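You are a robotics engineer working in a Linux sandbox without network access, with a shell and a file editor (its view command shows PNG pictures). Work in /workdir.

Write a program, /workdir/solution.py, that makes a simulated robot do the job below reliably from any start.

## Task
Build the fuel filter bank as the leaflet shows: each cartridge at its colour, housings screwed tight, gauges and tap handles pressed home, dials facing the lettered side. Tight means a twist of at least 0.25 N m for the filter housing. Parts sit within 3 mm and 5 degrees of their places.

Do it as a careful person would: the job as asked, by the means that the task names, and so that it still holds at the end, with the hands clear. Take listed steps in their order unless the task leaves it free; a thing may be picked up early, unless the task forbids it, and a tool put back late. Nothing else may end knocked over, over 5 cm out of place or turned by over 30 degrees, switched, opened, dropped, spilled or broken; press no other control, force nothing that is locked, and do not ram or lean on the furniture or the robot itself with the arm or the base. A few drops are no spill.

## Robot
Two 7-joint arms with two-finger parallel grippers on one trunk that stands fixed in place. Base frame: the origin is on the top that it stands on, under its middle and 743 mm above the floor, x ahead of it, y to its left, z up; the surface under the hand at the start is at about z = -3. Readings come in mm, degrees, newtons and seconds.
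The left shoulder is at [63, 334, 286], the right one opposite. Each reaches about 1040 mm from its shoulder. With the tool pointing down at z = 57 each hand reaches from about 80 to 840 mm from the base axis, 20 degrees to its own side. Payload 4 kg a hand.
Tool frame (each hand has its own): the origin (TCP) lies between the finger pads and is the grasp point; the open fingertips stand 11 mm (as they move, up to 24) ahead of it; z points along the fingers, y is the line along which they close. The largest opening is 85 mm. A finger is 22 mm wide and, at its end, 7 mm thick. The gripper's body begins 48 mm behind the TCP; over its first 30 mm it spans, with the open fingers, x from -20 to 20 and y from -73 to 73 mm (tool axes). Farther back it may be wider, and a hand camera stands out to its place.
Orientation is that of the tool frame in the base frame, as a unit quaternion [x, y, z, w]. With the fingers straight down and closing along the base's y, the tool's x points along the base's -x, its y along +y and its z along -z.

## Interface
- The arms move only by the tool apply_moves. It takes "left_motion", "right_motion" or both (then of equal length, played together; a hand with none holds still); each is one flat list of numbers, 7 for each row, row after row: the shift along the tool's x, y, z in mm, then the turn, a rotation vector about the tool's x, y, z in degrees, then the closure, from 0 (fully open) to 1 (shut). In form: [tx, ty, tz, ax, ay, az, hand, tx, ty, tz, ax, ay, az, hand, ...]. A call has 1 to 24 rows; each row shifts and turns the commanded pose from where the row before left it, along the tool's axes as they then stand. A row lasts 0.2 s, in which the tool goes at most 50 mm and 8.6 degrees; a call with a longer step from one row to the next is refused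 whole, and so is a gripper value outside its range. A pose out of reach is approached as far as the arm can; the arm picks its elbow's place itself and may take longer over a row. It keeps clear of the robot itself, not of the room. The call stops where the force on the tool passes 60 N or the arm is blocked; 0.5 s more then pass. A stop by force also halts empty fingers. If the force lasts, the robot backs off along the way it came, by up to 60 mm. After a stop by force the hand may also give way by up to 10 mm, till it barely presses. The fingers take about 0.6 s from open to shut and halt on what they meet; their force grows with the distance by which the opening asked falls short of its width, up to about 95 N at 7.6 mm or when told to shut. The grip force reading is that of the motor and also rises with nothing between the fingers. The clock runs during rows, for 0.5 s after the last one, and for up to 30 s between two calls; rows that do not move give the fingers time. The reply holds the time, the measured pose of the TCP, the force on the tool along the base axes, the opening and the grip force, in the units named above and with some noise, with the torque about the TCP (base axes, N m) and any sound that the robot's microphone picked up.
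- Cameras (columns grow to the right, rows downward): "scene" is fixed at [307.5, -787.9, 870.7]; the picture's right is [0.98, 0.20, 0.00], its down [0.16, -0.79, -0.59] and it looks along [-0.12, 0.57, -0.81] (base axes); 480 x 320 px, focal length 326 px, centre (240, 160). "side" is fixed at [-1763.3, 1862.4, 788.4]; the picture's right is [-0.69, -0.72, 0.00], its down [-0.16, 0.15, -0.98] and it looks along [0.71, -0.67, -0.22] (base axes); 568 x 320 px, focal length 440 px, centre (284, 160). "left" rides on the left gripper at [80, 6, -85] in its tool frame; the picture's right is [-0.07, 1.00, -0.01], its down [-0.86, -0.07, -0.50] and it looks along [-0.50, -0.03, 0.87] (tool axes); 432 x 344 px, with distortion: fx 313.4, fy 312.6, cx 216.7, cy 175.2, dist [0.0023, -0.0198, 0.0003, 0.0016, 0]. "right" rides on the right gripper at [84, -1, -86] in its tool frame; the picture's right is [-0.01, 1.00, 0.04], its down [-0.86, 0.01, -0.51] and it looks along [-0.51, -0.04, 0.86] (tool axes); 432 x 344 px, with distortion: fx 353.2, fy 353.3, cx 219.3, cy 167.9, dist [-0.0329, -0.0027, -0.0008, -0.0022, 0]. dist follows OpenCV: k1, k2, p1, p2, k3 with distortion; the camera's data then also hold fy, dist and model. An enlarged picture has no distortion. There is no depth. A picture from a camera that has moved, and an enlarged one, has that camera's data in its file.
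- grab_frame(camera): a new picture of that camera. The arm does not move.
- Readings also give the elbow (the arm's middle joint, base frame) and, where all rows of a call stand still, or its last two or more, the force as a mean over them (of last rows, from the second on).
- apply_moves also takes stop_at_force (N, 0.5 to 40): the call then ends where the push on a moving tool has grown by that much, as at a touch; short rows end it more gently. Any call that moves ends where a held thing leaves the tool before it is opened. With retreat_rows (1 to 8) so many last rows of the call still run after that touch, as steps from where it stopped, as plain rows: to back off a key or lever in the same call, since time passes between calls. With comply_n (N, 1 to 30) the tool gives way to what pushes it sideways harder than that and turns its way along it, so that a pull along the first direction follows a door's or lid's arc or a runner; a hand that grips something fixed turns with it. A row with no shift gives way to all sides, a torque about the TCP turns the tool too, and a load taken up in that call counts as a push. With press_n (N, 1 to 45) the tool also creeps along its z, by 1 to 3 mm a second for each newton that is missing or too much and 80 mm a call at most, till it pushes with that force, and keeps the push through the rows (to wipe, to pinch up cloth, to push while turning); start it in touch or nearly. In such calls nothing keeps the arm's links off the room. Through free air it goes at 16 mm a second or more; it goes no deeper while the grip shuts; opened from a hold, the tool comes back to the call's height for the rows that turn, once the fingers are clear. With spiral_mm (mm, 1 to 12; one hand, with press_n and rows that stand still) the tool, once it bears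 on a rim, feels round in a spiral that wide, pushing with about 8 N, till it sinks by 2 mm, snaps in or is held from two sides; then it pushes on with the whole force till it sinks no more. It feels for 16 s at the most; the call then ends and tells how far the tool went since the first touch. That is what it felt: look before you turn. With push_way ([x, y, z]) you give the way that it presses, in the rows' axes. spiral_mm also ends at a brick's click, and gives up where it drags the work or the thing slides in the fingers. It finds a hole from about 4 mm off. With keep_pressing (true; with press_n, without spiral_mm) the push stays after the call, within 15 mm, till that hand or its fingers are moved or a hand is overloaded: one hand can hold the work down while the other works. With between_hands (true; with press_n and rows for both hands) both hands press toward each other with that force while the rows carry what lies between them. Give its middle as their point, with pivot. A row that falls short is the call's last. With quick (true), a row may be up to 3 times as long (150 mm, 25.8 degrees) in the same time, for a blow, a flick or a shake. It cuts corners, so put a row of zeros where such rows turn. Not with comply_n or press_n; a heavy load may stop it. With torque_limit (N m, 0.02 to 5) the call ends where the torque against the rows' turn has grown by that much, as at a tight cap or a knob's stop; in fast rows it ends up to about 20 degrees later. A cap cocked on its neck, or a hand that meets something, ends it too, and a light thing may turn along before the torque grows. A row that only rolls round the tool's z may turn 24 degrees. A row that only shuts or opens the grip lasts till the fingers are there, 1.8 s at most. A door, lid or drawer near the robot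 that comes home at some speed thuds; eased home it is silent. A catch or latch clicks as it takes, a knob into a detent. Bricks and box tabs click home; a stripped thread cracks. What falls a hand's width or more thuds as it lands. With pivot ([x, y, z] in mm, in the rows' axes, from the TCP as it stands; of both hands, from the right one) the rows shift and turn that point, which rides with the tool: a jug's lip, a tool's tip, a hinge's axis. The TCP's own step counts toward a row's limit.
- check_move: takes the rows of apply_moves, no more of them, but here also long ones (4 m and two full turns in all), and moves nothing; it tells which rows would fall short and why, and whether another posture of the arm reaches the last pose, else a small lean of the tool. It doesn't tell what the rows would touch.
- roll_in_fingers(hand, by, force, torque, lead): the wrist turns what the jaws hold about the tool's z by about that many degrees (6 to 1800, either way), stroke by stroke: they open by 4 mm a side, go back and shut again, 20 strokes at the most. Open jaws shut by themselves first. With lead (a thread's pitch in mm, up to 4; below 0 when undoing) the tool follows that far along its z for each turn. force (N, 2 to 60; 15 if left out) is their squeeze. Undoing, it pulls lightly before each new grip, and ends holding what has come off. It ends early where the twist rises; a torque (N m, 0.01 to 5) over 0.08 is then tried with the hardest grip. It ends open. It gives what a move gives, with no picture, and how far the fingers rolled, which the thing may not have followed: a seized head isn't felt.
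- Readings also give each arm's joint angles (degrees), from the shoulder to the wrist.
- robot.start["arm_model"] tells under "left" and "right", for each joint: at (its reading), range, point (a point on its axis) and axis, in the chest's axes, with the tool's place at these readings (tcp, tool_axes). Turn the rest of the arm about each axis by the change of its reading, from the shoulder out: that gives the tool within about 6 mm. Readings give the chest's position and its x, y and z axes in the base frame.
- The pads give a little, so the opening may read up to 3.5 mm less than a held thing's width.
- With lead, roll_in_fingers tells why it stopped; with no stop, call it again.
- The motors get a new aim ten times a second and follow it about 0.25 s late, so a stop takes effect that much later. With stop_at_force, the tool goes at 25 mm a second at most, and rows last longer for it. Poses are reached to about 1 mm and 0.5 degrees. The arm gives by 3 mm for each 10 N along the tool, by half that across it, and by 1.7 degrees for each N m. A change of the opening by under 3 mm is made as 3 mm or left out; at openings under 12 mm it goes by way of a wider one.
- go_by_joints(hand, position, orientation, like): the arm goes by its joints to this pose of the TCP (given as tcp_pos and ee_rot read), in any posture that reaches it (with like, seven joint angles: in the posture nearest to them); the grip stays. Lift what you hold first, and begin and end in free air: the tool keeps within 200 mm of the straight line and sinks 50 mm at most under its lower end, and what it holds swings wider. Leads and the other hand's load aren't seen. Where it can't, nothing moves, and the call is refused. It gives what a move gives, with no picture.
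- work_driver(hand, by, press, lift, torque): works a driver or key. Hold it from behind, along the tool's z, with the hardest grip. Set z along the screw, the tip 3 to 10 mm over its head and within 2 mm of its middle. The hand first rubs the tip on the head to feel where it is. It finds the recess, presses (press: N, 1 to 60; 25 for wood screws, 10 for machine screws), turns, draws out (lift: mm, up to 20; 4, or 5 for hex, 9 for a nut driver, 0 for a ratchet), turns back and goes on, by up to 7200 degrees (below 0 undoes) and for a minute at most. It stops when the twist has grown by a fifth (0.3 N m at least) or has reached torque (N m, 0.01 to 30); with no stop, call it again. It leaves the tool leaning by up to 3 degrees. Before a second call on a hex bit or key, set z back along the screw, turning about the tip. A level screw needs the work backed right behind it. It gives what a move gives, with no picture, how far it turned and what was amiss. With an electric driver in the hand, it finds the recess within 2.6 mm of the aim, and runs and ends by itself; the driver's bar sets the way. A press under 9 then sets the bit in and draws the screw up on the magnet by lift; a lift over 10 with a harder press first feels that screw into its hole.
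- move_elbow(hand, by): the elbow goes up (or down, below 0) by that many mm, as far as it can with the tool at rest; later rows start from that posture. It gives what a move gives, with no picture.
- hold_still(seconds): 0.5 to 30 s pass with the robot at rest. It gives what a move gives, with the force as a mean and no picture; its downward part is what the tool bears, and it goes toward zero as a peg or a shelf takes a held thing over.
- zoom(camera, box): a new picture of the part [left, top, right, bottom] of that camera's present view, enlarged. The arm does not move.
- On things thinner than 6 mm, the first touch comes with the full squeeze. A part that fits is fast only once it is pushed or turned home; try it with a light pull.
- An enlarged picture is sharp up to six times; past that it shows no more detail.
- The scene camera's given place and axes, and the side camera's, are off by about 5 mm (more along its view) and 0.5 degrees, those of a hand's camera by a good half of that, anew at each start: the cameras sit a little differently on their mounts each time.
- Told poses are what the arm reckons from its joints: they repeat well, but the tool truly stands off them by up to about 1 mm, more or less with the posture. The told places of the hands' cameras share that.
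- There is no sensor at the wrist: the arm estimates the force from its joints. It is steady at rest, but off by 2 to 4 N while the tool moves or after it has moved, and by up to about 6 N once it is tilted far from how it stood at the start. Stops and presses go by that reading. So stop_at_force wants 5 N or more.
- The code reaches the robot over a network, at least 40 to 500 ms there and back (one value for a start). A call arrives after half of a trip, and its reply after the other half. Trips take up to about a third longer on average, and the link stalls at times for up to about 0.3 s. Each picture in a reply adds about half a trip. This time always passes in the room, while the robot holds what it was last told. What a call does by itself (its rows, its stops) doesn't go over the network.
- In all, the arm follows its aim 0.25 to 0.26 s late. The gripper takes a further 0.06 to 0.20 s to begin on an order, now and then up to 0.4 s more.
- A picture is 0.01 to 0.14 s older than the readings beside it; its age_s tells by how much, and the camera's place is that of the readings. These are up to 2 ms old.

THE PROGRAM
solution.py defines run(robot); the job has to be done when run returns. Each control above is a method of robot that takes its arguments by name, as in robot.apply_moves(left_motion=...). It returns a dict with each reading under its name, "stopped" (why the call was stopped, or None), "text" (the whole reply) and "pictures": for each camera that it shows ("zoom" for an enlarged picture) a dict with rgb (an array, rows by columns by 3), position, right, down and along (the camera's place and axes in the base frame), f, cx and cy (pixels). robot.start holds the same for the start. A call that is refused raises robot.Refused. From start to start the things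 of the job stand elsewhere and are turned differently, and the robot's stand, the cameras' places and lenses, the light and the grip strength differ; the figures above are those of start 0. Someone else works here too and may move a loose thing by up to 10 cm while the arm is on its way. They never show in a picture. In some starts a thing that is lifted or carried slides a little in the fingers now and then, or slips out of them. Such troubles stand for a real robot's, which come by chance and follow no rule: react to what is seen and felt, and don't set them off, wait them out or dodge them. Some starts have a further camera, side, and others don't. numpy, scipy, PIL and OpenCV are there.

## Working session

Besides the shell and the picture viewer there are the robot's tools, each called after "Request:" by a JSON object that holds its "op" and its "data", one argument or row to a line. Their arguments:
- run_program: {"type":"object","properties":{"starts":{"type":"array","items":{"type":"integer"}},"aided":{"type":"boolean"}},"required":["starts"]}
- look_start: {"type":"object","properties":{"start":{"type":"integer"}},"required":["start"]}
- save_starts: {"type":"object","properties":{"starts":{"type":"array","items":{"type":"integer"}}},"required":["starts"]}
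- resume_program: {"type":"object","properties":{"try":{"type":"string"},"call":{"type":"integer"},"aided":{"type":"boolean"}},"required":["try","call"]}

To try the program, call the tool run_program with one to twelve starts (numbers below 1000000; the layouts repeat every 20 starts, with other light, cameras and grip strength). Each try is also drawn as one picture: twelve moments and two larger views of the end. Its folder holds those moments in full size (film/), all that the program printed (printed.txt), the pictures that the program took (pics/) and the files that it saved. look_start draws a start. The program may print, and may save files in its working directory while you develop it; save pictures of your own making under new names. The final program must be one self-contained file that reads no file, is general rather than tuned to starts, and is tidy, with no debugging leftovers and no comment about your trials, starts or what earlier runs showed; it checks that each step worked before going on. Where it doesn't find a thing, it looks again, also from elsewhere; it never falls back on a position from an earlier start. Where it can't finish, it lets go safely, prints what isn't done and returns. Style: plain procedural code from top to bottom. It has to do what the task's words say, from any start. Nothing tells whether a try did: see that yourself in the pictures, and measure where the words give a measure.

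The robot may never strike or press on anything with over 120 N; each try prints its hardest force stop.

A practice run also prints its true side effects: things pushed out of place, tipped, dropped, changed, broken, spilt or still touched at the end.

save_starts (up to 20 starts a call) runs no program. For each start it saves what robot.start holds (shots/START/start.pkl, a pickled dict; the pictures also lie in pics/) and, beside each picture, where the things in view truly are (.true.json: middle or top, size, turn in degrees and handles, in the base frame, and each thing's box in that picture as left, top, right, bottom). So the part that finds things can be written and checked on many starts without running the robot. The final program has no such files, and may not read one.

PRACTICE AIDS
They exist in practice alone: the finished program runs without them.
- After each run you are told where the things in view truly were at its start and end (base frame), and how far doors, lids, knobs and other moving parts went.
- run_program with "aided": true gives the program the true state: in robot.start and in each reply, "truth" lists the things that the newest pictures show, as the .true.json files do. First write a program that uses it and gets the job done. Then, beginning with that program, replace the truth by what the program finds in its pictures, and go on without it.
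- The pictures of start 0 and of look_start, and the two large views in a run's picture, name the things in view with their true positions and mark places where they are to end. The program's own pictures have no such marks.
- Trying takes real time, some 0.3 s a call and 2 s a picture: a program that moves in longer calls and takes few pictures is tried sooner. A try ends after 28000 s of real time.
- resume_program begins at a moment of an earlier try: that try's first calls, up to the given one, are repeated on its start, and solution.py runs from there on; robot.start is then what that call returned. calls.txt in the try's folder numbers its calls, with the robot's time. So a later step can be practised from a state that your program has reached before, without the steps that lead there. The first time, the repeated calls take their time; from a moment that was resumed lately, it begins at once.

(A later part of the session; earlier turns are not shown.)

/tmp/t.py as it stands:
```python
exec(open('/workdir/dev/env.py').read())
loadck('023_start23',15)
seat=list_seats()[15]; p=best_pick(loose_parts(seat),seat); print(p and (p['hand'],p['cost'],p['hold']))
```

```bash
cd /workdir && ls runs/056_start186 | head -30; grep -n -i "stopp\|Setback" runs/056_start186/log.txt | head -40; cat dev/env.py; cat dev/e15.py; cat dev/mk.sh
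```

```text
calls.txt
ck_0.pkl
ck_1.pkl
ck_10.pkl
ck_11.pkl
ck_12.pkl
ck_13.pkl
ck_14.pkl
ck_15.pkl
ck_16.pkl
ck_17.pkl
ck_18.pkl
ck_2.pkl
ck_3.pkl
ck_4.pkl
ck_5.pkl
ck_6.pkl
ck_7.pkl
ck_8.pkl
ck_9.pkl
film
film.png
fits
log.txt
pics
printed.txt
solution.py
start.pkl
views
145:   #146 t310.0 apply l {'stop_at_force': 8} p[294.1, 386.0, 69.3] F[-0.6, 0.7, 0.9] M[0.02, -0.14, -0.1] w30.8 g0.5 STOP stopped in row 9 (left hand): the force on the tool changed by as much as was asked; the commanded pose now lies on the row's line, as far along as the tool got stopped in row 9 (left hand): the force on the tool changed by as much as was asked; the commanded pose now lies on the row's line, as far along as the tool got
149:   #149 t314.3 apply l {'stop_at_force': 8} p[294.2, 385.9, 56.3] F[-0.6, 1.8, 1.3] M[-0.23, -0.18, -0.15] w42.8 g0.1 STOP stopped in row 8 (left hand): the force on the tool changed by as much as was asked; the commanded pose now lies on the row's line, as far along as the tool got stopped in row 8 (left hand): the force on the tool changed by as much as was asked; the commanded pose now lies on the row's line, as far along as the tool got
173:   #169 t340.1 apply r  p[167.0, -122.2, 117.8] F[-2.5, -0.2, 1.7] M[0.21, -0.25, -0.19] w1.9 g0.0 STOP stopped in row 6 (right hand): the held thing left the tool; the commanded pose is now the measured one stopped in row 6 (right hand): the held thing left the tool; the commanded pose is now the measured one
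174:Setback with a ring: the right arm was stopped (stopped in row 6 (right hand): the held thing left the tool; the commanded pose is now the measured one).
265:   #249 t487.2 apply r {'stop_at_force': 8} p[284.0, 225.4, 69.7] F[-0.1, -0.3, -0.3] M[-0.08, 0.08, 0.04] w30.8 g0.1 STOP stopped in row 10 (right hand): the force on the tool changed by as much as was asked; the commanded pose now lies on the row's line, as far along as the tool got stopped in row 10 (right hand): the force on the tool changed by as much as was asked; the commanded pose now lies on the row's line, as far along as the tool got
379:Setback with a tube: stowed.
419:Setback with a tube: the tube is not clearly seen in the fingers.
421:   #382 t693.8 go_by l  p[248.7, 309.0, 103.4] F[-1.0, 1.5, -0.9] M[-0.19, -0.17, 0.09] w17.2 g18.4 STOP stopped (left hand): the force on the tool passed its limit at 90 N (the readings are from after the stop); the commanded pose is now the measured one stops so far: 1, the hardest at 90 N | stopped (left hand): the force on the tool passed its limit at 90 N (the readings are from after the stop); the commanded pose is now the measured one
422:Setback with a tube: the left arm was stopped (stopped (left hand): the force on the tool passed its limit at 90 N (the readings are from after the stop); the commanded pose is now the measured one).
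424:   #384 t696.6 go_by l  p[253.3, 307.4, 104.2] F[0.5, 1.6, 4.2] M[0.13, -0.21, -0.14] w17.2 g18.6 STOP stopped (left hand): the force on the tool passed its limit at 76 N (the readings are from after the stop); the commanded pose is now the measured one stops so far: 2, the hardest at 90 N | stopped (left hand): the force on the tool passed its limit at 76 N (the readings are from after the stop); the commanded pose is now the measured one
425:Setback with a tube: the left arm was stopped (stopped (left hand): the force on the tool passed its limit at 76 N (the readings are from after the stop); the commanded pose is now the measured one).
429:   #388 t706.5 apply l {'stop_at_force': 8} p[399.9, 107.1, 20.7] F[-1.0, 0.5, 3.2] M[0.28, -0.34, 0.1] w17.2 g18.4 STOP stopped in row 13 (left hand): the force on the tool changed by as much as was asked; the commanded pose now lies on the row's line, as far along as the tool got stops so far: 2, the hardest at 90 N | stopped in row 13 (left hand): the force on the tool changed by as much as was asked; the commanded pose now lies on the row's line, as far along as the tool got
581:Setback with a cartridge: stowed.
680:   #612 t1083.5 apply l {'stop_at_force': 8} p[294.2, 386.0, 153.0] F[1.3, 1.8, -0.7] M[-0.07, 0.04, -0.2] w0.0 g24.9 STOP stopped in row 9 (left hand): the force on the tool changed by as much as was asked; the commanded pose now lies on the row's line, as far along as the tool got stops so far: 2, the hardest at 90 N | stopped in row 9 (left hand): the force on the tool changed by as much as was asked; the commanded pose now lies on the row's line, as far along as the tool got
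711:Setback with a plug: stowed.
763:   #685 t1199.4 apply l {'stop_at_force': 8} p[289.1, 305.5, 153.1] F[0.2, 3.4, 1.0] M[-0.51, -0.05, -0.05] w0.0 g21.7 STOP stopped in row 9 (left hand): the force on the tool changed by as much as was asked; the commanded pose now lies on the row's line, as far along as the tool got stops so far: 2, the hardest at 90 N | stopped in row 9 (left hand): the force on the tool changed by as much as was asked; the commanded pose now lies on the row's line, as far along as the tool got
784:Setback with a plug: the left hand did not get there.
821:Setback with a plug: stowed.
855:Setback with a plug: the left hand did not get there.
901:   #813 t1416.7 apply l {'stop_at_force': 8} p[284.7, 225.4, 153.3] F[-0.5, 0.1, 1.6] M[0.09, -0.14, -0.05] w0.0 g22.4 STOP stopped in row 9 (left hand): the force on the tool changed by as much as was asked; the commanded pose now lies on the row's line, as far along as the tool got stops so far: 2, the hardest at 90 N | stopped in row 9 (left hand): the force on the tool changed by as much as was asked; the commanded pose now lies on the row's line, as far along as the tool got
994:   #900 t1624.3 apply l {'stop_at_force': 8} p[294.2, 385.6, 138.4] F[0.4, 2.3, 0.6] M[-0.16, -0.03, 0.03] w49.6 g17.8 STOP stopped in row 3 (left hand): the force on the tool changed by as much as was asked; the commanded pose now lies on the row's line, as far along as the tool got stops so far: 2, the hardest at 90 N | stopped in row 3 (left hand): the force on the tool changed by as much as was asked; the commanded pose now lies on the row's line, as far along as the tool got
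1017:   #921 t1736.1 roll_ l {'by': 1440, 'force': 20, 'torque': 0.5, 'lead': 2.0} p[294.1, 386.0, 136.3] F[0.2, 1.2, 0.6] M[0.07, 0.02, 0.01] w72.8 g0.1 STOP the twist at the wrist rose to the torque asked for stops so far: 2, the hardest at 90 N | fingers rolled: 11.0 | strokes: 2 | stopped: the twist at the wrist rose to the torque asked for
1024:   #928 t1753.1 apply l {'stop_at_force': 8} p[294.5, 386.0, 162.1] F[1.0, 2.0, 1.9] M[-0.13, 0.08, 0.09] w0.0 g21.0 STOP stopped in row 9 (left hand): the force on the tool changed by as much as was asked; the commanded pose now lies on the row's line, as far along as the tool got stops so far: 2, the hardest at 90 N | stopped in row 9 (left hand): the force on the tool changed by as much as was asked; the commanded pose now lies on the row's line, as far along as the tool got
1077:   #975 t1856.2 apply r {'stop_at_force': 8} p[287.3, 305.7, 139.7] F[-1.3, -0.6, 1.0] M[0.04, 0.09, 0.07] w49.9 g17.8 STOP stopped in row 3 (right hand): the force on the tool changed by as much as was asked; the commanded pose now lies on the row's line, as far along as the tool got stops so far: 2, the hardest at 90 N | stopped in row 3 (right hand): the force on the tool changed by as much as was asked; the commanded pose now lies on the row's line, as far along as the tool got
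1103:   #999 t1964.7 roll_ l {'by': 1440, 'force': 20, 'torque': 0.5, 'lead': 2.0} p[288.9, 305.2, 136.2] F[-1.6, 3.3, 0.2] M[-0.25, -0.29, -0.14] w74.0 g0.0 STOP the twist at the wrist rose to the torque asked for stops so far: 2, the hardest at 90 N | fingers rolled: 955.0 | strokes: 7 | stopped: the twist at the wrist rose to the torque asked for
1111:   #1007 t1987.0 apply l {'stop_at_force': 8} p[289.3, 305.6, 161.9] F[-0.8, 1.0, 0.8] M[0.0, -0.31, -0.13] w0.0 g23.0 STOP stopped in row 9 (left hand): the force on the tool changed by as much as was asked; the commanded pose now lies on the row's line, as far along as the tool got stops so far: 2, the hardest at 90 N | stopped in row 9 (left hand): the force on the tool changed by as much as was asked; the commanded pose now lies on the row's line, as far along as the tool got
1138:Setback with a housing: stowed.
1211:   #1097 t2151.4 apply r {'stop_at_force': 8} p[283.7, 225.5, 139.4] F[-1.0, -1.2, 1.2] M[0.18, 0.09, -0.07] w49.2 g17.7 STOP stopped in row 3 (right hand): the force on the tool changed by as much as was asked; the commanded pose now lies on the row's line, as far along as the tool got stops so far: 2, the hardest at 90 N | stopped in row 3 (right hand): the force on the tool changed by as much as was asked; the commanded pose now lies on the row's line, as far along as the tool got
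1234:   #1118 t2263.8 roll_ r {'by': 1440, 'force': 20, 'torque': 0.5, 'lead': 2.0} p[283.6, 225.3, 135.5] F[-0.1, 0.3, 0.0] M[0.01, 0.12, -0.23] w72.8 g0.1 STOP the twist at the wrist rose to the torque asked for stops so far: 2, the hardest at 90 N | fingers rolled: 142.0 | strokes: 3 | stopped: the twist at the wrist rose to the torque asked for
1241:   #1125 t2277.7 apply r {'stop_at_force': 8} p[284.1, 225.6, 162.2] F[0.0, -1.4, 0.8] M[0.23, 0.13, -0.02] w0.0 g20.0 STOP stopped in row 9 (right hand): the force on the tool changed by as much as was asked; the commanded pose now lies on the row's line, as far along as the tool got stops so far: 2, the hardest at 90 N | stopped in row 9 (right hand): the force on the tool changed by as much as was asked; the commanded pose now lies on the row's line, as far along as the tool got
1266:   #1147 t2310.7 go_by l  p[373.9, 490.1, 113.8] F[-1.7, 0.8, -0.2] M[-0.04, -0.32, -0.03] w34.0 g0.0 STOP stopped (left hand): the held thing left the tool; the commanded pose is now the measured one heard: thud | stops so far: 2, the hardest at 90 N | stopped (left hand): the held thing left the tool; the commanded pose is now the measured one
1267:Setback with a handle: the left arm was stopped (stopped (left hand): the held thing left the tool; the commanded pose is now the measured one).
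1291:   #1172 t2357.3 go_by l  p[408.3, 154.3, 296.8] F[-1.8, 0.3, 1.3] M[-0.18, -0.2, -0.04] w7.2 g0.1 STOP stopped (left hand): the held thing left the tool; the commanded pose is now the measured one heard: thud | stops so far: 2, the hardest at 90 N | stopped (left hand): the held thing left the tool; the commanded pose is now the measured one
1292:Setback with a handle: the left arm was stopped (stopped (left hand): the held thing left the tool; the commanded pose is now the measured one).
1325:   #1206 t2406.2 apply l {'stop_at_force': 8} p[272.3, 448.3, 86.6] F[-0.9, 2.8, 1.0] M[-0.3, -0.17, 0.04] w15.6 g22.7 STOP stopped in row 8 (left hand): the force on the tool changed by as much as was asked; the commanded pose now lies on the row's line, as far along as the tool got stops so far: 2, the hardest at 90 N | stopped in row 8 (left hand): the force on the tool changed by as much as was asked; the commanded pose now lies on the row's line, as far along as the tool got
1328:   #1208 t2409.8 apply l {'press_n': 12, 'push_way': [0.053782870559718254, 0.0011159765644921556, 0.9985520304073616], 'spiral_mm': 3} p[272.5, 447.7, 76.6] F[-0.1, 1.3, 2.4] M[-0.14, -0.11, 0.11] w15.6 g22.3 STOP stopped in row 6 (left hand): it sank and bears again, or is held from two sides; the commanded pose is now the measured one the left tool went since the first touch: [0.1, -0.3, -9.6] | stops so far: 2, the hardest at 90 N | stopped in row 6 (left hand): it sank and bears again, or is held from two sides; the commanded pose is now the measured one
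1340:   #1219 t2424.5 apply l {'stop_at_force': 8} p[272.3, 447.3, 92.8] F[0.7, 1.5, 2.1] M[-0.11, 0.17, -0.04] w0.0 g24.0 STOP stopped in row 8 (left hand): the force on the tool changed by as much as was asked; the commanded pose now lies on the row's line, as far along as the tool got stops so far: 2, the hardest at 90 N | stopped in row 8 (left hand): the force on the tool changed by as much as was asked; the commanded pose now lies on the row's line, as far along as the tool got
1371:Setback with a handle: stowed.
1445:   #1316 t2595.1 apply r {'stop_at_force': 8} p[254.4, 167.7, 92.7] F[0.0, 0.2, -0.1] M[-0.05, 0.16, -0.03] w0.0 g24.5 STOP stopped in row 9 (right hand): the force on the tool changed by as much as was asked; the commanded pose now lies on the row's line, as far along as the tool got stops so far: 2, the hardest at 90 N | stopped in row 9 (right hand): the force on the tool changed by as much as was asked; the commanded pose now lies on the row's line, as far along as the tool got
1474:Setback with a gauge: stowed.
import glob
for f in sorted(glob.glob('/workdir/src/p*.py'))+['/workdir/dev/dbg.py']: exec(compile(open(f).read(),f,'exec'))
def note(*a): pass
note_part=note
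def loadview(f):
    v=L(f); tone = cv2.GaussianBlur(20 * np.sqrt(v['rgb'].astype(np.float32) + 10), (0, 0), 0.9)
    v['slopes']=[cv2.Sobel(tone, cv2.CV_32F, *d) / 8 for d in ((1, 0), (0, 1))]; v['size']=np.array(v['rgb'].shape[1::-1]); return v
class Rb: pass
def loadrun(r):
    d=glob.glob(f'/workdir/runs/{r}')[0]; robot=Rb(); robot.start=L(d+'/start.pkl'); W.clear()
    W.update(robot=robot,now=robot.start,bench=-3.,held={h:None for h in HANDS},closure={h:0. for h in HANDS},lens_error={h:np.eye(4) for h in HANDS},shapes=SHAPES,scale=1.,parts=[],fixtures=[])
    V=[loadview(f) for f in sorted(glob.glob(d+'/views/*.pkl'))]
    W['mounts']={h:[inv(v['told'])@v['tool'] for v in V if v['hand']==h] for h in HANDS}
    return V
def log(*a): print('  LOG',*a) if os.environ.get('V') else None
def loadck(r,k):
    d=f'/workdir/runs/{r}'; robot=Rb(); robot.start=L(d+'/start.pkl'); W.clear(); W.update(L(f'{d}/ck_{k}.pkl')); W.update(robot=robot,now={**robot.start,**W.get('now0',{})})
    if 'floors' in W:
        W['bank_tops']=W['floors'][:2]; W['fixtures']=[s for s in W['fixtures'] if not any(s is t for t in W['tray'])]
_fill=fill; _run=run
def fill(seat):
    if seat['attempts']==1: W['k']=W.get('k',-1)+1; print('SEAT',W['k'],sort_of(seat),'wall',round(time.time()-T0)); checkpoint(str(W['k']))
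    return _fill(seat)
def run(robot):
    global T0; T0=time.time()
    if os.path.exists('/workdir/dev/resume.txt') and robot.start['t']>1:
        d,k=open('/workdir/dev/resume.txt').read().split()
        W.update(L(f'/workdir/runs/{d}/ck_{k}.pkl')); st=L(f'/workdir/runs/{d}/start.pkl'); pickle.dump(st,open('start.pkl','wb'))
        W.update(robot=robot,now={**st,**robot.start},k=int(k)-1); robot.start=st
        seats=build(list_seats()[int(k):])
        stand_clear(); print('LEFT',len(seats))
    else:
        pickle.dump({k:v for k,v in robot.start.items()},open('start.pkl','wb')); _run(robot)
    _print(''.join(l for l in open('log.txt') if l.startswith(('Setback','Not','The','No ','Look','LEFT')) and 'stowed' not in l), 'wall',round(time.time()-T0),'MB',__import__('resource').getrusage(0).ru_maxrss//1024)
_pick_up=pick_up; _drag=drag_out
def drag_out(plan):
    print('Look: DRAG',plan['part']['kind'],plan['hand'],np.round(middle_of(plan['part'])),np.round(plan['poses'][-1][:3,3]-plan['poses'][0][:3,3]),round(slant(plan['poses'][0])),round(plan['hold']['open'])); _drag(plan)
def _stow(hand):
    p=W['held'][hand]; g=np.random.default_rng(W['n']); hold=present_hold(p); sol=obstacles(); best=None
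    pts=skin(shape_of(p,p['in_hand'])); hs=hand_skin(round(min(85,opening(hand)+10)))
    for _ in range(1500):
        c=SHOULDERS[hand]; out=turn(z=g.uniform(-70,70))[:3,0]
        lean=turn(z=g.uniform(-50,50))[:3,:3]@out; t=np.radians(g.uniform(25,68))
        pose=frame((0,0,0),-lean*np.sin(t)-UP*np.cos(t),-lean)@turn(z=g.choice([0,0,180])+g.uniform(-25,25))
        q=apply(pose,pts); h=g.uniform(2,25); pose=shift(*(c+50*out-q.mean(0))[:2],W['bench']+h-q[:,2].min())@pose
        for _ in range(4): pose=shift(*out*max(2-clearance(apply(pose,pts),unpadded(STAND),99),1-clearance(apply(pose,hs),STAND,99)))@pose
        gap=clearance(apply(pose,pts),unpadded(STAND),99)
        if best and gap+0.2*h>best[0] or apply(pose,hs)[:,2].min()<W['bench']+3 or hand_clearance(pose,dict(hold,open=min(85,opening(hand)+10)),sol)<0.5 or clearance(apply(pose,pts),sol[5:],9)<8: continue
        a=posture_for(hand,[pose@shift(z=-60),pose])
        if a is not None: best=(gap+0.2*h,pose,a)
    if not best or not travel(hand,best[2],[best[1]]): return
    feel_to(hand,best[1]); w=FULL_OPENING*(1-W['closure'][hand])
    print('Look: STOW',p['kind'],np.round(middle_of(dict(p,pose=held_pose(hand)))),'gap',round(clearance(apply(tool(hand),pts),unpadded(STAND),99)))
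    set_opening(hand,min(85,opening(hand)+10)); pause(); glide(hand,W['aim'][hand]@shift(z=-70)); set_opening(hand,w); raise Setback('stowed')
def pick_up(plan,wary):
    _pick_up(plan,wary); todo=W.setdefault('stow',{5,8,10,11,14,15,16,17,18})
    if W['k'] in todo and plan['part']['seat']: todo.remove(W['k']); _stow(plan['hand'])
#!/bin/bash
# mk.sh exp.py [fake]: builds solution.py from src + dev add-ons + experiment
cd /workdir
if [ "$2" = fake ]; then mkdir -p /tmp/f; (echo FAKE=1; cat src/p*.py dev/dbg.py dev/log.py dev/fake.py dev/seed0.py $1; echo 'run(Fake(0))') > /tmp/f/t.py; cd /tmp/f; python3 t.py
else cat src/p*.py dev/dbg.py dev/log.py dev/seed0.py $1 > solution.py; fi
```

```bash
cd /workdir && sed -n 400,432p runs/056_start186/log.txt | cut -c1-260; sed -n 378,386p runs/056_start186/calls.txt | cut -c1-420; cat dev/log.py
```

```text
   #362 t662.8 apply l {'stop_at_force': 8} p[159.3, 393.8, 43.0] F[-0.2, 1.2, -1.5] M[-0.05, 0.02, 0.06] w33.6 g0.0  
   #363 t664.7 apply l {'stop_at_force': 8} p[147.9, 375.7, 21.5] F[-0.1, 0.9, -1.4] M[-0.14, 0.09, 0.06] w33.6 g0.0  
   #364 t665.5 apply l  p[147.8, 375.7, 21.5] F[0.0, 0.9, -1.6] M[-0.14, 0.09, 0.04] w33.6 g0.1  
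   #365 t666.5 hold_ l {'seconds': 0.5} p[147.8, 375.7, 21.4] F[-0.1, 0.6, -1.5] M[-0.11, 0.08, 0.03] w33.6 g0.0  
   #366 t667.3 apply l  p[147.8, 375.7, 21.4] F[0.0, 0.9, -1.4] M[-0.13, 0.08, 0.04] w33.6 g0.1  
   #367 t668.3 hold_ l {'seconds': 0.5} p[147.8, 375.7, 21.4] F[-0.2, 0.8, -1.5] M[-0.12, 0.07, 0.05] w33.6 g0.1  
   #368 t669.1 apply l  p[148.7, 376.5, 20.2] F[-0.4, 0.9, -1.5] M[-0.16, 0.0, 0.18] w33.6 g0.1  
   #369 t670.2 hold_ l {'seconds': 0.5} p[148.6, 376.4, 20.3] F[-0.5, 1.0, -1.3] M[-0.15, -0.01, 0.16] w33.6 g0.1  
   #370 t671.1 apply l  p[148.6, 376.4, 20.3] F[-0.5, 0.9, -1.3] M[-0.16, 0.0, 0.17] w18.0 g17.6  
   #371 t673.1 apply l  p[148.3, 377.0, 120.3] F[0.1, 1.5, -0.9] M[-0.01, -0.08, 0.05] w17.2 g15.9  
   #372 t674.1 hold_ l {'seconds': 0.5} p[148.2, 376.7, 120.1] F[0.0, 1.2, -0.9] M[0.02, -0.08, 0.05] w17.2 g15.5  
  FIT in hand [-3.1  -0.15  2.    0.17 25.8   0.06  0.    0.    0.  ] [0.71]
   #374 t677.9 go_by r  p[369.5, -72.6, 337.3] F[0.9, 1.9, -0.5] M[-0.24, 0.1, -0.06] w56.9 g0.1  
   #375 t680.5 go_by r  p[190.7, 232.3, 213.6] F[1.7, 0.9, -0.5] M[0.08, 0.34, 0.04] w56.9 g0.1  
   #376 t681.6 apply r  p[190.8, 232.1, 213.8] F[1.2, -0.1, -0.5] M[0.15, 0.28, -0.04] w84.8 g0.1  
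   #377 t682.7 hold_ r {'seconds': 0.5} p[190.8, 232.1, 213.7] F[1.4, 0.0, -0.5] M[0.14, 0.3, -0.04] w84.8 g0.0  
   #379 t685.3 go_by r  p[368.7, -73.2, 336.1] F[0.3, 1.0, 0.6] M[-0.07, 0.16, -0.16] w84.8 g0.1  
   #380 t687.7 go_by r  p[253.1, -362.8, 400.0] F[0.4, 1.0, 1.1] M[-0.08, 0.1, -0.25] w84.8 g0.1  
  FIT in hand [-2.29 -0.12  2.26  0.11 28.11  0.01  0.    0.02  0.08] [0.66 0.19]
Setback with a tube: the tube is not clearly seen in the fingers.
   #381 t691.1 hold_ r {'seconds': 0.5} p[253.5, -362.5, 399.9] F[0.5, 0.9, 0.9] M[-0.06, 0.1, -0.24] w84.8 g0.0  
   #382 t693.8 go_by l  p[248.7, 309.0, 103.4] F[-1.0, 1.5, -0.9] M[-0.19, -0.17, 0.09] w17.2 g18.4 STOP stopped (left hand): the force on the tool passed its limit at 90 N (the readings are from after the stop); the commanded pose is now the measured one stop
Setback with a tube: the left arm was stopped (stopped (left hand): the force on the tool passed its limit at 90 N (the readings are from after the stop); the commanded pose is now the measured one).
   #383 t694.9 hold_ l {'seconds': 0.5} p[248.4, 309.2, 103.3] F[-1.4, 4.1, 2.5] M[-0.23, -0.32, 0.2] w17.2 g18.5  stops so far: 1, the hardest at 90 N
   #384 t696.6 go_by l  p[253.3, 307.4, 104.2] F[0.5, 1.6, 4.2] M[0.13, -0.21, -0.14] w17.2 g18.6 STOP stopped (left hand): the force on the tool passed its limit at 76 N (the readings are from after the stop); the commanded pose is now the measured one stops 
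Setback with a tube: the left arm was stopped (stopped (left hand): the force on the tool passed its limit at 76 N (the readings are from after the stop); the commanded pose is now the measured one).
   #385 t697.6 hold_ l {'seconds': 0.5} p[253.1, 307.4, 104.1] F[-0.1, 2.2, 5.0] M[0.16, -0.28, -0.06] w17.2 g19.2  stops so far: 2, the hardest at 90 N
   #386 t699.5 go_by l  p[272.5, 364.7, 171.2] F[1.0, -0.2, -1.6] M[-0.03, -0.19, -0.3] w17.2 g18.8  stops so far: 2, the hardest at 90 N
   #387 t703.0 go_by l  p[399.4, 106.4, 81.1] F[0.2, 0.7, -0.8] M[-0.02, -0.14, -0.13] w17.2 g18.3  stops so far: 2, the hardest at 90 N
   #388 t706.5 apply l {'stop_at_force': 8} p[399.9, 107.1, 20.7] F[-1.0, 0.5, 3.2] M[0.28, -0.34, 0.1] w17.2 g18.4 STOP stopped in row 13 (left hand): the force on the tool changed by as much as was asked; the commanded pose now lies on the row's line, as far
   #389 t707.5 apply l  p[400.0, 107.1, 20.6] F[-1.3, 0.3, 1.3] M[0.32, -0.38, 0.08] w29.5 g0.0  stops so far: 2, the hardest at 90 N
   #390 t708.8 apply l  p[401.2, 149.7, 63.9] F[1.1, -1.1, -1.4] M[0.17, -0.12, -0.24] w29.5 g0.0  stops so far: 2, the hardest at 90 N
   #391 t711.1 apply r  p[253.4, -362.9, 399.8] F[0.5, 0.6, 0.5] M[0.0, 0.14, -0.21] w25.9 g0.1  stops so far: 2, the hardest at 90 N
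378 682.7 s zoom
379 685.3 s go_by_joints
380 687.7 s go_by_joints
381 691.1 s hold_still
382 693.8 s go_by_joints
383 694.9 s hold_still
384 696.6 s go_by_joints
385 697.6 s hold_still
386 699.5 s go_by_joints
# ---- dev logging
if not globals().get('FAKE'):
    _logf=open('log.txt','w'); _print=print
    def print(*a,**k): _print(*a,file=_logf,flush=True)
_call=call; W['n']=0
def call(control,**a):
    t=time.time()
    try: r=_call(control,**a)
    except Exception as e:
        print('   REFUSED',control,e,np.round(a.get('like',0)),np.round(a.get('position',0))); raise
    W['n']+=1
    if control not in('zoom','grab_frame','check_move'):
        h=a.get('hand') or ('left' if 'left_motion' in a else 'right' if 'right_motion' in a else W.get('lasth','left')); W['lasth']=h
        ex=' | '.join(l for l in r['text'].split('\n') if not l.startswith(('t:','left_','right_','chest','left joints','right joints')))
        o={k:v for k,v in a.items() if k not in('left_motion','right_motion','hand','position','orientation','like')}
        print(f"   #{W['n']} t{r['t']} {control[:5]} {h[0]} {o or ''} p{r[h+'_tcp_pos']} F{r[h+'_ft_force']} M{r[h+'_ft_torque']} w{r[h+'_gripper_width']} g{r[h+'_grasp_force']}",('STOP '+r['stopped']) if r['stopped'] else '',ex,flush=True)
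    return r
_look=look
def look(hand,*a,**k):
    v=_look(hand,*a,**k); v['n']=W['n']
    os.makedirs('views',exist_ok=True)
    pickle.dump({**{k:x for k,x in v.items() if k!='slopes'},'tool':tool(hand),'opening':opening(hand)},open(f"views/{W['n']:04d}.pkl",'wb'))
    return v
def note(what,terms,values,shares):
    print('  FIT',what,np.round(values,2),np.round(shares,2))
    os.makedirs('fits',exist_ok=True); W['nf']=W.get('nf',0)+1
    s,v,wh,sc=terms[-1]
    Image.fromarray(draw(v,[(s,wh(values),sc)],1,f"{W['n']} {what} {shares[-1]:.2f}")).save(f"fits/{W['n']:04d}_{W['nf']%1000:03d}_{what.replace(' ','')}.png")
def note_part(what,part,v,pose,share):
    os.makedirs('fits',exist_ok=True)
    pickle.dump((part,pose),open(f"views/{v['n']:04d}.part",'wb'))
    Image.fromarray(draw(v,[(W['shapes'][part['kind']],inv(eye_of(v))@pose,screens_in(v,beside(part)))],1,f"     {what} {share:.2f}")).save(f"fits/{W['n']:04d}_{what.replace(' ','')}.png")
def checkpoint(name):
    pickle.dump({**{k:v for k,v in W.items() if k not in('robot','now')},'now0':{k:v for k,v in W['now'].items() if k!='pictures'}},open(f'ck_{name}.pkl','wb')); print('CHECKPOINT',name,'call',W['n'])
def truth(kind=''):
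    r=call('grab_frame',camera='scene')
    for t in r.get('truth',[]):
        if kind in t['name']: print('  TRUE',t['name'],t['centre'],apply(inv(W['bank']),t['centre']),t['yaw'],t['tilt'],t['foot_top_z'])
def log(*a): print('  LOG',*a)
```

```bash
cd /workdir && grep -n "Setback\|Look\|blocked" runs/056_start199/log.txt | cut -c1-330 | head -40; echo; grep -n "Setback\|Look" runs/056_start197/log.txt | cut -c1-200 | head -40
```

```text
359:Look: STOW tube [ 141. -336.   20.] gap 1
364:Setback with a tube: stowed.
386:Setback with a tube: the left arm was stopped (stopped in row 7 (left hand): the held thing left the tool; the commanded pose is now the measured one).
399:Setback with a tube: the left arm has no clear way.
586:Look: STOW cartridge [111. 396.  32.] gap 2
591:Setback with a cartridge: stowed.
725:Look: STOW plug [ 94. 278.  10.] gap 2
730:Setback with a plug: stowed.
754:Setback with a plug: the right hand missed the plug.
760:Setback with a plug: a part is no longer where it was.
772:Setback with a plug: a part lies otherwise than it seemed.
843:Look: STOW plug [ 119. -309.   11.] gap 2
848:Setback with a plug: stowed.
977:Setback with a housing: the right arm was stopped (stopped in row 5 (right hand): the held thing left the tool; the commanded pose is now the measured one).
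1336:Look: STOW housing [124. 245.  43.] gap 3
1341:Setback with a housing: stowed.
1460:Setback with a handle: the left arm was stopped (stopped (left hand): the held thing left the tool; the commanded pose is now the measured one).
1483:Setback with a handle: the left arm was stopped (stopped in row 6 (left hand): the held thing left the tool; the commanded pose is now the measured one).
1534:Look: STOW handle [ 121. -325.   16.] gap 2
1539:Setback with a handle: stowed.
1557:   #1418 t3349.9 apply r  p[143.8, -320.6, 19.6] F[1.7, 3.7, 1.6] M[-0.38, 0.23, 0.21] w44.8 g18.3 STOP stopped in row 1 (right hand): the arm was blocked (upper arm on something outside); the commanded pose is now the measured one the right upper arm leant on something, up to 62 N | hardest press of base, trunk or arm so f
1558:Setback with a handle: the right arm was stopped (stopped in row 1 (right hand): the arm was blocked (upper arm on something outside); the commanded pose is now the measured one).
1651:Look: STOW handle [ 92. 274.  21.] gap 10
1656:Setback with a handle: stowed.
1671:Look: DRAG handle left [ 79. 271.   3.] [ 24. -66.   0.] 47 51
1696:Setback with a handle: a part lies otherwise than it seemed.
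1702:Setback with a handle: a part lies otherwise than it seemed.
1812:Look: STOW gauge [ 137. -330.   25.] gap 3
1817:Setback with a gauge: stowed.
1837:Setback with a gauge: a part is no longer where it was.
1867:Setback with a gauge: the right hand missed the gauge.
1876:Setback with a gauge: the right hand missed the gauge.
1970:Look: STOW gauge [105. 264.   9.] gap 2
1975:Setback with a gauge: stowed.
2011:Setback with a gauge: the gauge is not clearly seen in the fingers.

378:Look: STOW tube [ 137. -329.   20.] gap 1
383:Setback with a tube: stowed.
537:Look: STOW cartridge [ 137. -364.   29.] gap 2
542:Setback with a cartridge: stowed.
625:Setback with a plug: the right arm was stopped (stopped (right hand): the held thing left the tool; the commanded pose is now the measured one).
707:Look: STOW plug [ 86. 386.   8.] gap 2
712:Setback with a plug: stowed.
789:Setback with a plug: the left hand did not get there.
815:Look: STOW plug [ 86. 273.   8.] gap 2
820:Setback with a plug: stowed.
835:Setback with a plug: a part lies otherwise than it seemed.
1095:Look: STOW housing [142. 269.  52.] gap 8
1100:Setback with a housing: stowed.
1125:Setback with a housing: the right arm was stopped (stopped in row 7 (right hand): the held thing left the tool; the commanded pose is now the measured one).
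1154:Setback with a housing: the right hand touches something.
1280:Look: STOW handle [  81. -271.   17.] gap 2
1285:Setback with a handle: stowed.
1399:Setback with a handle: the right arm was stopped (stopped (right hand): the held thing left the tool; the commanded pose is now the measured one).
1425:Setback with a handle: the left arm was stopped (stopped in row 7 (left hand): the held thing left the tool; the commanded pose is now the measured one).
1521:Look: STOW gauge [ 133. -346.   28.] gap 7
1526:Setback with a gauge: stowed.
1723:Look: DRAG gauge right [ 113. -366.    2.] [ 26. -15.   0.] 47 68
1795:Look: STOW gauge [ 133. -350.   26.] gap 6
1800:Setback with a gauge: stowed.
```

```bash
cd /workdir && grep -n "CHECKPOINT" runs/056_start186/log.txt | head -8; sed -n 380,400p runs/056_start186/log.txt | cut -c1-200; ls runs/056_start186/views | sed -n 1,400p | tr '\n' ' ' | cut -c1-1500; sed -n 1540,1562p runs/056_start199/log.txt | cut -c1-420
```

```text
99:CHECKPOINT 0 call 102
159:CHECKPOINT 1 call 155
226:CHECKPOINT 2 call 212
279:CHECKPOINT 3 call 258
319:CHECKPOINT 4 call 292
353:CHECKPOINT 5 call 319
482:CHECKPOINT 6 call 437
519:CHECKPOINT 7 call 468
   #342 t619.7 hold_ l {'seconds': 0.5} p[183.5, 415.7, 89.3] F[0.1, 0.9, -1.0] M[-0.09, 0.09, 0.01] w15.1 g0.1  
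   #343 t621.7 go_by l  p[183.3, 416.3, 218.3] F[0.1, 1.9, 1.8] M[0.12, -0.31, 0.01] w15.1 g0.1  
   #344 t629.2 go_by l  p[200.1, 368.8, 245.5] F[-0.2, 1.0, -0.1] M[-0.12, -0.05, -0.12] w15.1 g0.1  
   #345 t631.0 apply l  p[200.2, 368.9, 246.0] F[-0.7, 0.7, 0.1] M[-0.06, -0.15, -0.08] w85.2 g0.1  
   #346 t632.1 hold_ l {'seconds': 0.5} p[200.2, 368.9, 246.0] F[-0.5, 0.7, 0.0] M[-0.06, -0.12, -0.08] w85.2 g0.0  
   #348 t634.0 go_by l  p[256.0, 320.4, 400.8] F[-0.1, 1.4, -1.0] M[-0.21, -0.09, -0.27] w85.2 g0.1  
   #349 t639.8 go_by l  p[189.1, 403.6, 247.8] F[0.5, 3.0, 1.3] M[-0.19, -0.05, -0.02] w85.2 g0.2  
   #350 t640.9 hold_ l {'seconds': 0.5} p[189.2, 403.7, 247.9] F[0.4, 2.9, 1.2] M[-0.2, -0.07, -0.03] w85.2 g0.1  
  LOG still handle [310. 548.   4.] [0.91]
  LOG candidate ('tube', None) [134. 355.   5.] 0.65
   #352 t647.0 go_by l  p[208.0, 374.1, 205.0] F[-0.8, 2.3, 0.7] M[-0.16, -0.1, -0.05] w85.2 g0.0  
   #353 t648.0 hold_ l {'seconds': 0.5} p[208.1, 374.1, 205.1] F[-0.8, 2.2, 0.7] M[-0.15, -0.1, -0.05] w85.2 g0.0  
  LOG confirm tube [134. 355.   5.] [0.77, 0.48, 0.47, 0.5, 0.74, 0.7, 0.51, 0.61, 0.73, 0.76, 0.38, 0.2, 0.41, 0.37] [ 0.1 -0.6  0.1] [ 0. -0. -0.]
   #355 t650.1 apply l  p[208.1, 374.1, 205.0] F[-0.8, 2.4, 0.6] M[-0.17, -0.09, -0.05] w25.6 g0.0  
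   #356 t656.6 go_by l  p[204.5, 465.0, 127.8] F[1.8, 0.3, -1.0] M[0.08, 0.12, -0.08] w25.6 g0.1  
   #357 t658.3 go_by l  p[170.0, 411.3, 64.0] F[0.0, 2.8, 0.8] M[-0.08, -0.14, 0.11] w25.6 g0.0  
   #358 t659.3 apply l  p[170.2, 411.5, 64.0] F[0.2, 2.7, 1.3] M[-0.05, -0.17, 0.09] w33.6 g0.1  
   #359 t660.3 hold_ l {'seconds': 0.5} p[170.3, 411.5, 64.1] F[0.4, 2.9, 1.3] M[-0.05, -0.16, 0.1] w33.6 g0.1  
  LOG confirm tube [134. 354.   5.] [0.93] [ 0.3  0.3 -0.9] [-0.  0. -0.]
  LOG still gauge [208.  -3.  15.] [0.74]
   #362 t662.8 apply l {'stop_at_force': 8} p[159.3, 393.8, 43.0] F[-0.2, 1.2, -1.5] M[-0.05, 0.02, 0.06] w33.6 g0.0  
0002.pkl 0003.pkl 0004.pkl 0006.pkl 0007.pkl 0008.pkl 0011.pkl 0014.pkl 0017.pkl 0020.pkl 0023.pkl 0026.pkl 0029.pkl 0032.pkl 0035.pkl 0038.pkl 0041.pkl 0044.pkl 0047.pkl 0050.pkl 0053.pkl 0056.pkl 0059.pkl 0062.pkl 0066.pkl 0067.pkl 0068.pkl 0071.pkl 0072.pkl 0073.pkl 0078.pkl 0079.pkl 0080.pkl 0084.pkl 0085.pkl 0086.pkl 0089.part 0089.pkl 0092.part 0092.pkl 0095.part 0095.pkl 0098.part 0098.pkl 0102.pkl 0110.pkl 0111.part 0111.pkl 0121.pkl 0125.pkl 0138.part 0138.pkl 0140.part 0140.pkl 0155.part 0155.pkl 0160.pkl 0161.part 0161.pkl 0174.pkl 0177.pkl 0182.pkl 0183.part 0183.pkl 0193.pkl 0197.pkl 0210.part 0210.pkl 0212.part 0212.pkl 0218.pkl 0219.part 0219.pkl 0229.pkl 0232.pkl 0241.part 0241.pkl 0243.part 0243.pkl 0258.part 0258.pkl 0266.pkl 0267.part 0267.pkl 0279.pkl 0282.pkl 0292.part 0292.pkl 0297.pkl 0298.part 0298.pkl 0306.pkl 0309.pkl 0319.part 0319.pkl 0324.pkl 0325.part 0325.pkl 0333.pkl 0347.pkl 0351.pkl 0354.part 0354.pkl 0360.pkl 0361.part 0361.pkl 0373.pkl 0378.pkl 0397.pkl 0398.part 0398.pkl 0406.pkl 0409.pkl 0414.pkl 0423.pkl 0427.pkl 0437.part 0437.pkl 0442.pkl 0443.part 0443.pkl 0451.pkl 0454.pkl 0468.part 0468.pkl 0473.pkl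 0474.part 0474.pkl 0482.pkl 0485.pkl 0495.part 0495.pkl 0500.pkl 0501.part 0501.pkl 0513.pkl 0526.pkl 0530.pkl 0536.pkl 0537.part 0537.pkl 0545.pkl 0548.pkl 0553.pkl 0562.pkl 0567.pkl 0577.part 0577.pkl 0582.pkl 0583.part 0583.pkl 0591.pkl 0594.pkl 0607.part 0607.pkl 0620.pkl 0621.part 0621.pkl 0629.pkl 0642.pkl 0645.pkl 0648.part 0648.p
   #1399 t3290.9 hold_ r {'seconds': 0.5} p[198.1, -312.9, 54.0] F[2.7, 2.2, 1.3] M[-0.04, 0.42, -0.2] w35.8 g0.1  
   #1400 t3308.0 go_by r  p[212.5, -311.7, 241.1] F[1.5, 4.2, 2.1] M[-0.54, 0.37, 0.02] w35.8 g0.1  
   #1401 t3309.4 apply r  p[212.4, -311.7, 241.0] F[1.5, 4.1, 2.1] M[-0.53, 0.38, 0.0] w85.1 g0.1  
   #1402 t3310.6 hold_ r {'seconds': 0.5} p[212.4, -311.7, 241.0] F[1.4, 4.2, 2.0] M[-0.54, 0.36, 0.01] w85.1 g0.1  
   #1404 t3315.6 go_by r  p[228.0, -290.3, 237.3] F[1.6, 1.9, 3.2] M[0.08, 0.17, -0.44] w85.1 g0.0  
   #1405 t3316.9 hold_ r {'seconds': 0.5} p[228.0, -290.4, 237.3] F[1.7, 1.7, 3.2] M[0.1, 0.18, -0.45] w85.1 g0.0  
  LOG candidate ('handle', 'red') [ 128. -321.    7.] 0.76
   #1407 t3321.0 apply r  p[228.0, -290.4, 237.3] F[1.7, 1.9, 3.3] M[0.08, 0.18, -0.45] w51.8 g0.1  
   #1408 t3335.9 go_by r  p[181.2, -318.3, 60.6] F[2.9, 3.8, 0.7] M[-0.16, 0.47, 0.04] w51.8 g0.1  
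   #1409 t3337.1 apply r  p[181.3, -318.3, 60.6] F[2.9, 3.8, 0.7] M[-0.16, 0.46, 0.05] w60.5 g0.0  
   #1410 t3338.4 hold_ r {'seconds': 0.5} p[181.3, -318.3, 60.6] F[2.9, 3.7, 0.7] M[-0.15, 0.46, 0.04] w60.5 g0.1  
  LOG confirm handle [ 128. -321.    7.] [0.99] [-0.1  0.4 -0.1] [-0. -0.  2.]
   #1413 t3341.7 apply r {'stop_at_force': 8} p[159.2, -318.3, 39.5] F[2.5, 3.9, 1.2] M[-0.32, 0.34, 0.22] w60.2 g0.0  
   #1414 t3343.6 apply r {'stop_at_force': 8} p[138.9, -319.7, 18.3] F[1.4, 3.8, 2.3] M[-0.23, 0.09, 0.14] w60.2 g0.0  
   #1415 t3344.6 apply r  p[139.0, -319.6, 18.2] F[1.5, 4.1, 2.2] M[-0.26, 0.11, 0.17] w60.2 g0.0  
   #1416 t3345.8 hold_ r {'seconds': 0.5} p[138.9, -319.6, 18.2] F[1.5, 3.8, 2.2] M[-0.24, 0.14, 0.15] w60.2 g0.0  
   #1417 t3347.7 apply r  p[138.9, -319.6, 18.1] F[2.0, 3.8, 2.3] M[-0.26, 0.16, 0.09] w44.8 g18.2  
   #1418 t3349.9 apply r  p[143.8, -320.6, 19.6] F[1.7, 3.7, 1.6] M[-0.38, 0.23, 0.21] w44.8 g18.3 STOP stopped in row 1 (right hand): the arm was blocked (upper arm on something outside); the commanded pose is now the measured one the right upper arm leant on something, up to 62 N | hardest press of base, trunk or arm so far: 60 N | stops so far: 1 | stopped in row 1 (right hand): the arm was blocked (upper arm on s
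Setback with a handle: the right arm was stopped (stopped in row 1 (right hand): the arm was blocked (upper arm on something outside); the commanded pose is now the measured one).
   #1419 t3351.2 hold_ r {'seconds': 0.5} p[144.4, -320.3, 20.2] F[2.1, 3.6, 2.5] M[-0.34, 0.22, 0.12] w44.8 g18.6  the right upper arm leant on something, up to 20 N | hardest press of base, trunk or arm so far: 60 N | stops so far: 1
   #1420 t3360.1 go_by r  p[400.0, 244.7, 78.1] F[3.1, 3.4, 0.3] M[-0.44, 0.13, 0.17] w44.8 g18.2  the right upper arm leant on something, up to 14 N | hardest press of base, trunk or arm so far: 60 N | stops so far: 1
   #1421 t3363.4 apply r {'stop_at_force': 8} p[400.6, 244.9, 17.3] F[1.8, 1.4, 4.2] M[-0.32, -0.01, 0.23] w44.8 g18.3  hardest press of base, trunk or arm so far: 60 N | stops so far: 1
   #1422 t3364.8 apply r  p[400.3, 244.9, 15.8] F[1.3, 2.7, 2.4] M[-0.45, 0.03, 0.19] w56.0 g0.0  hardest press of base, trunk or arm so far: 60 N | stops so far: 1
```

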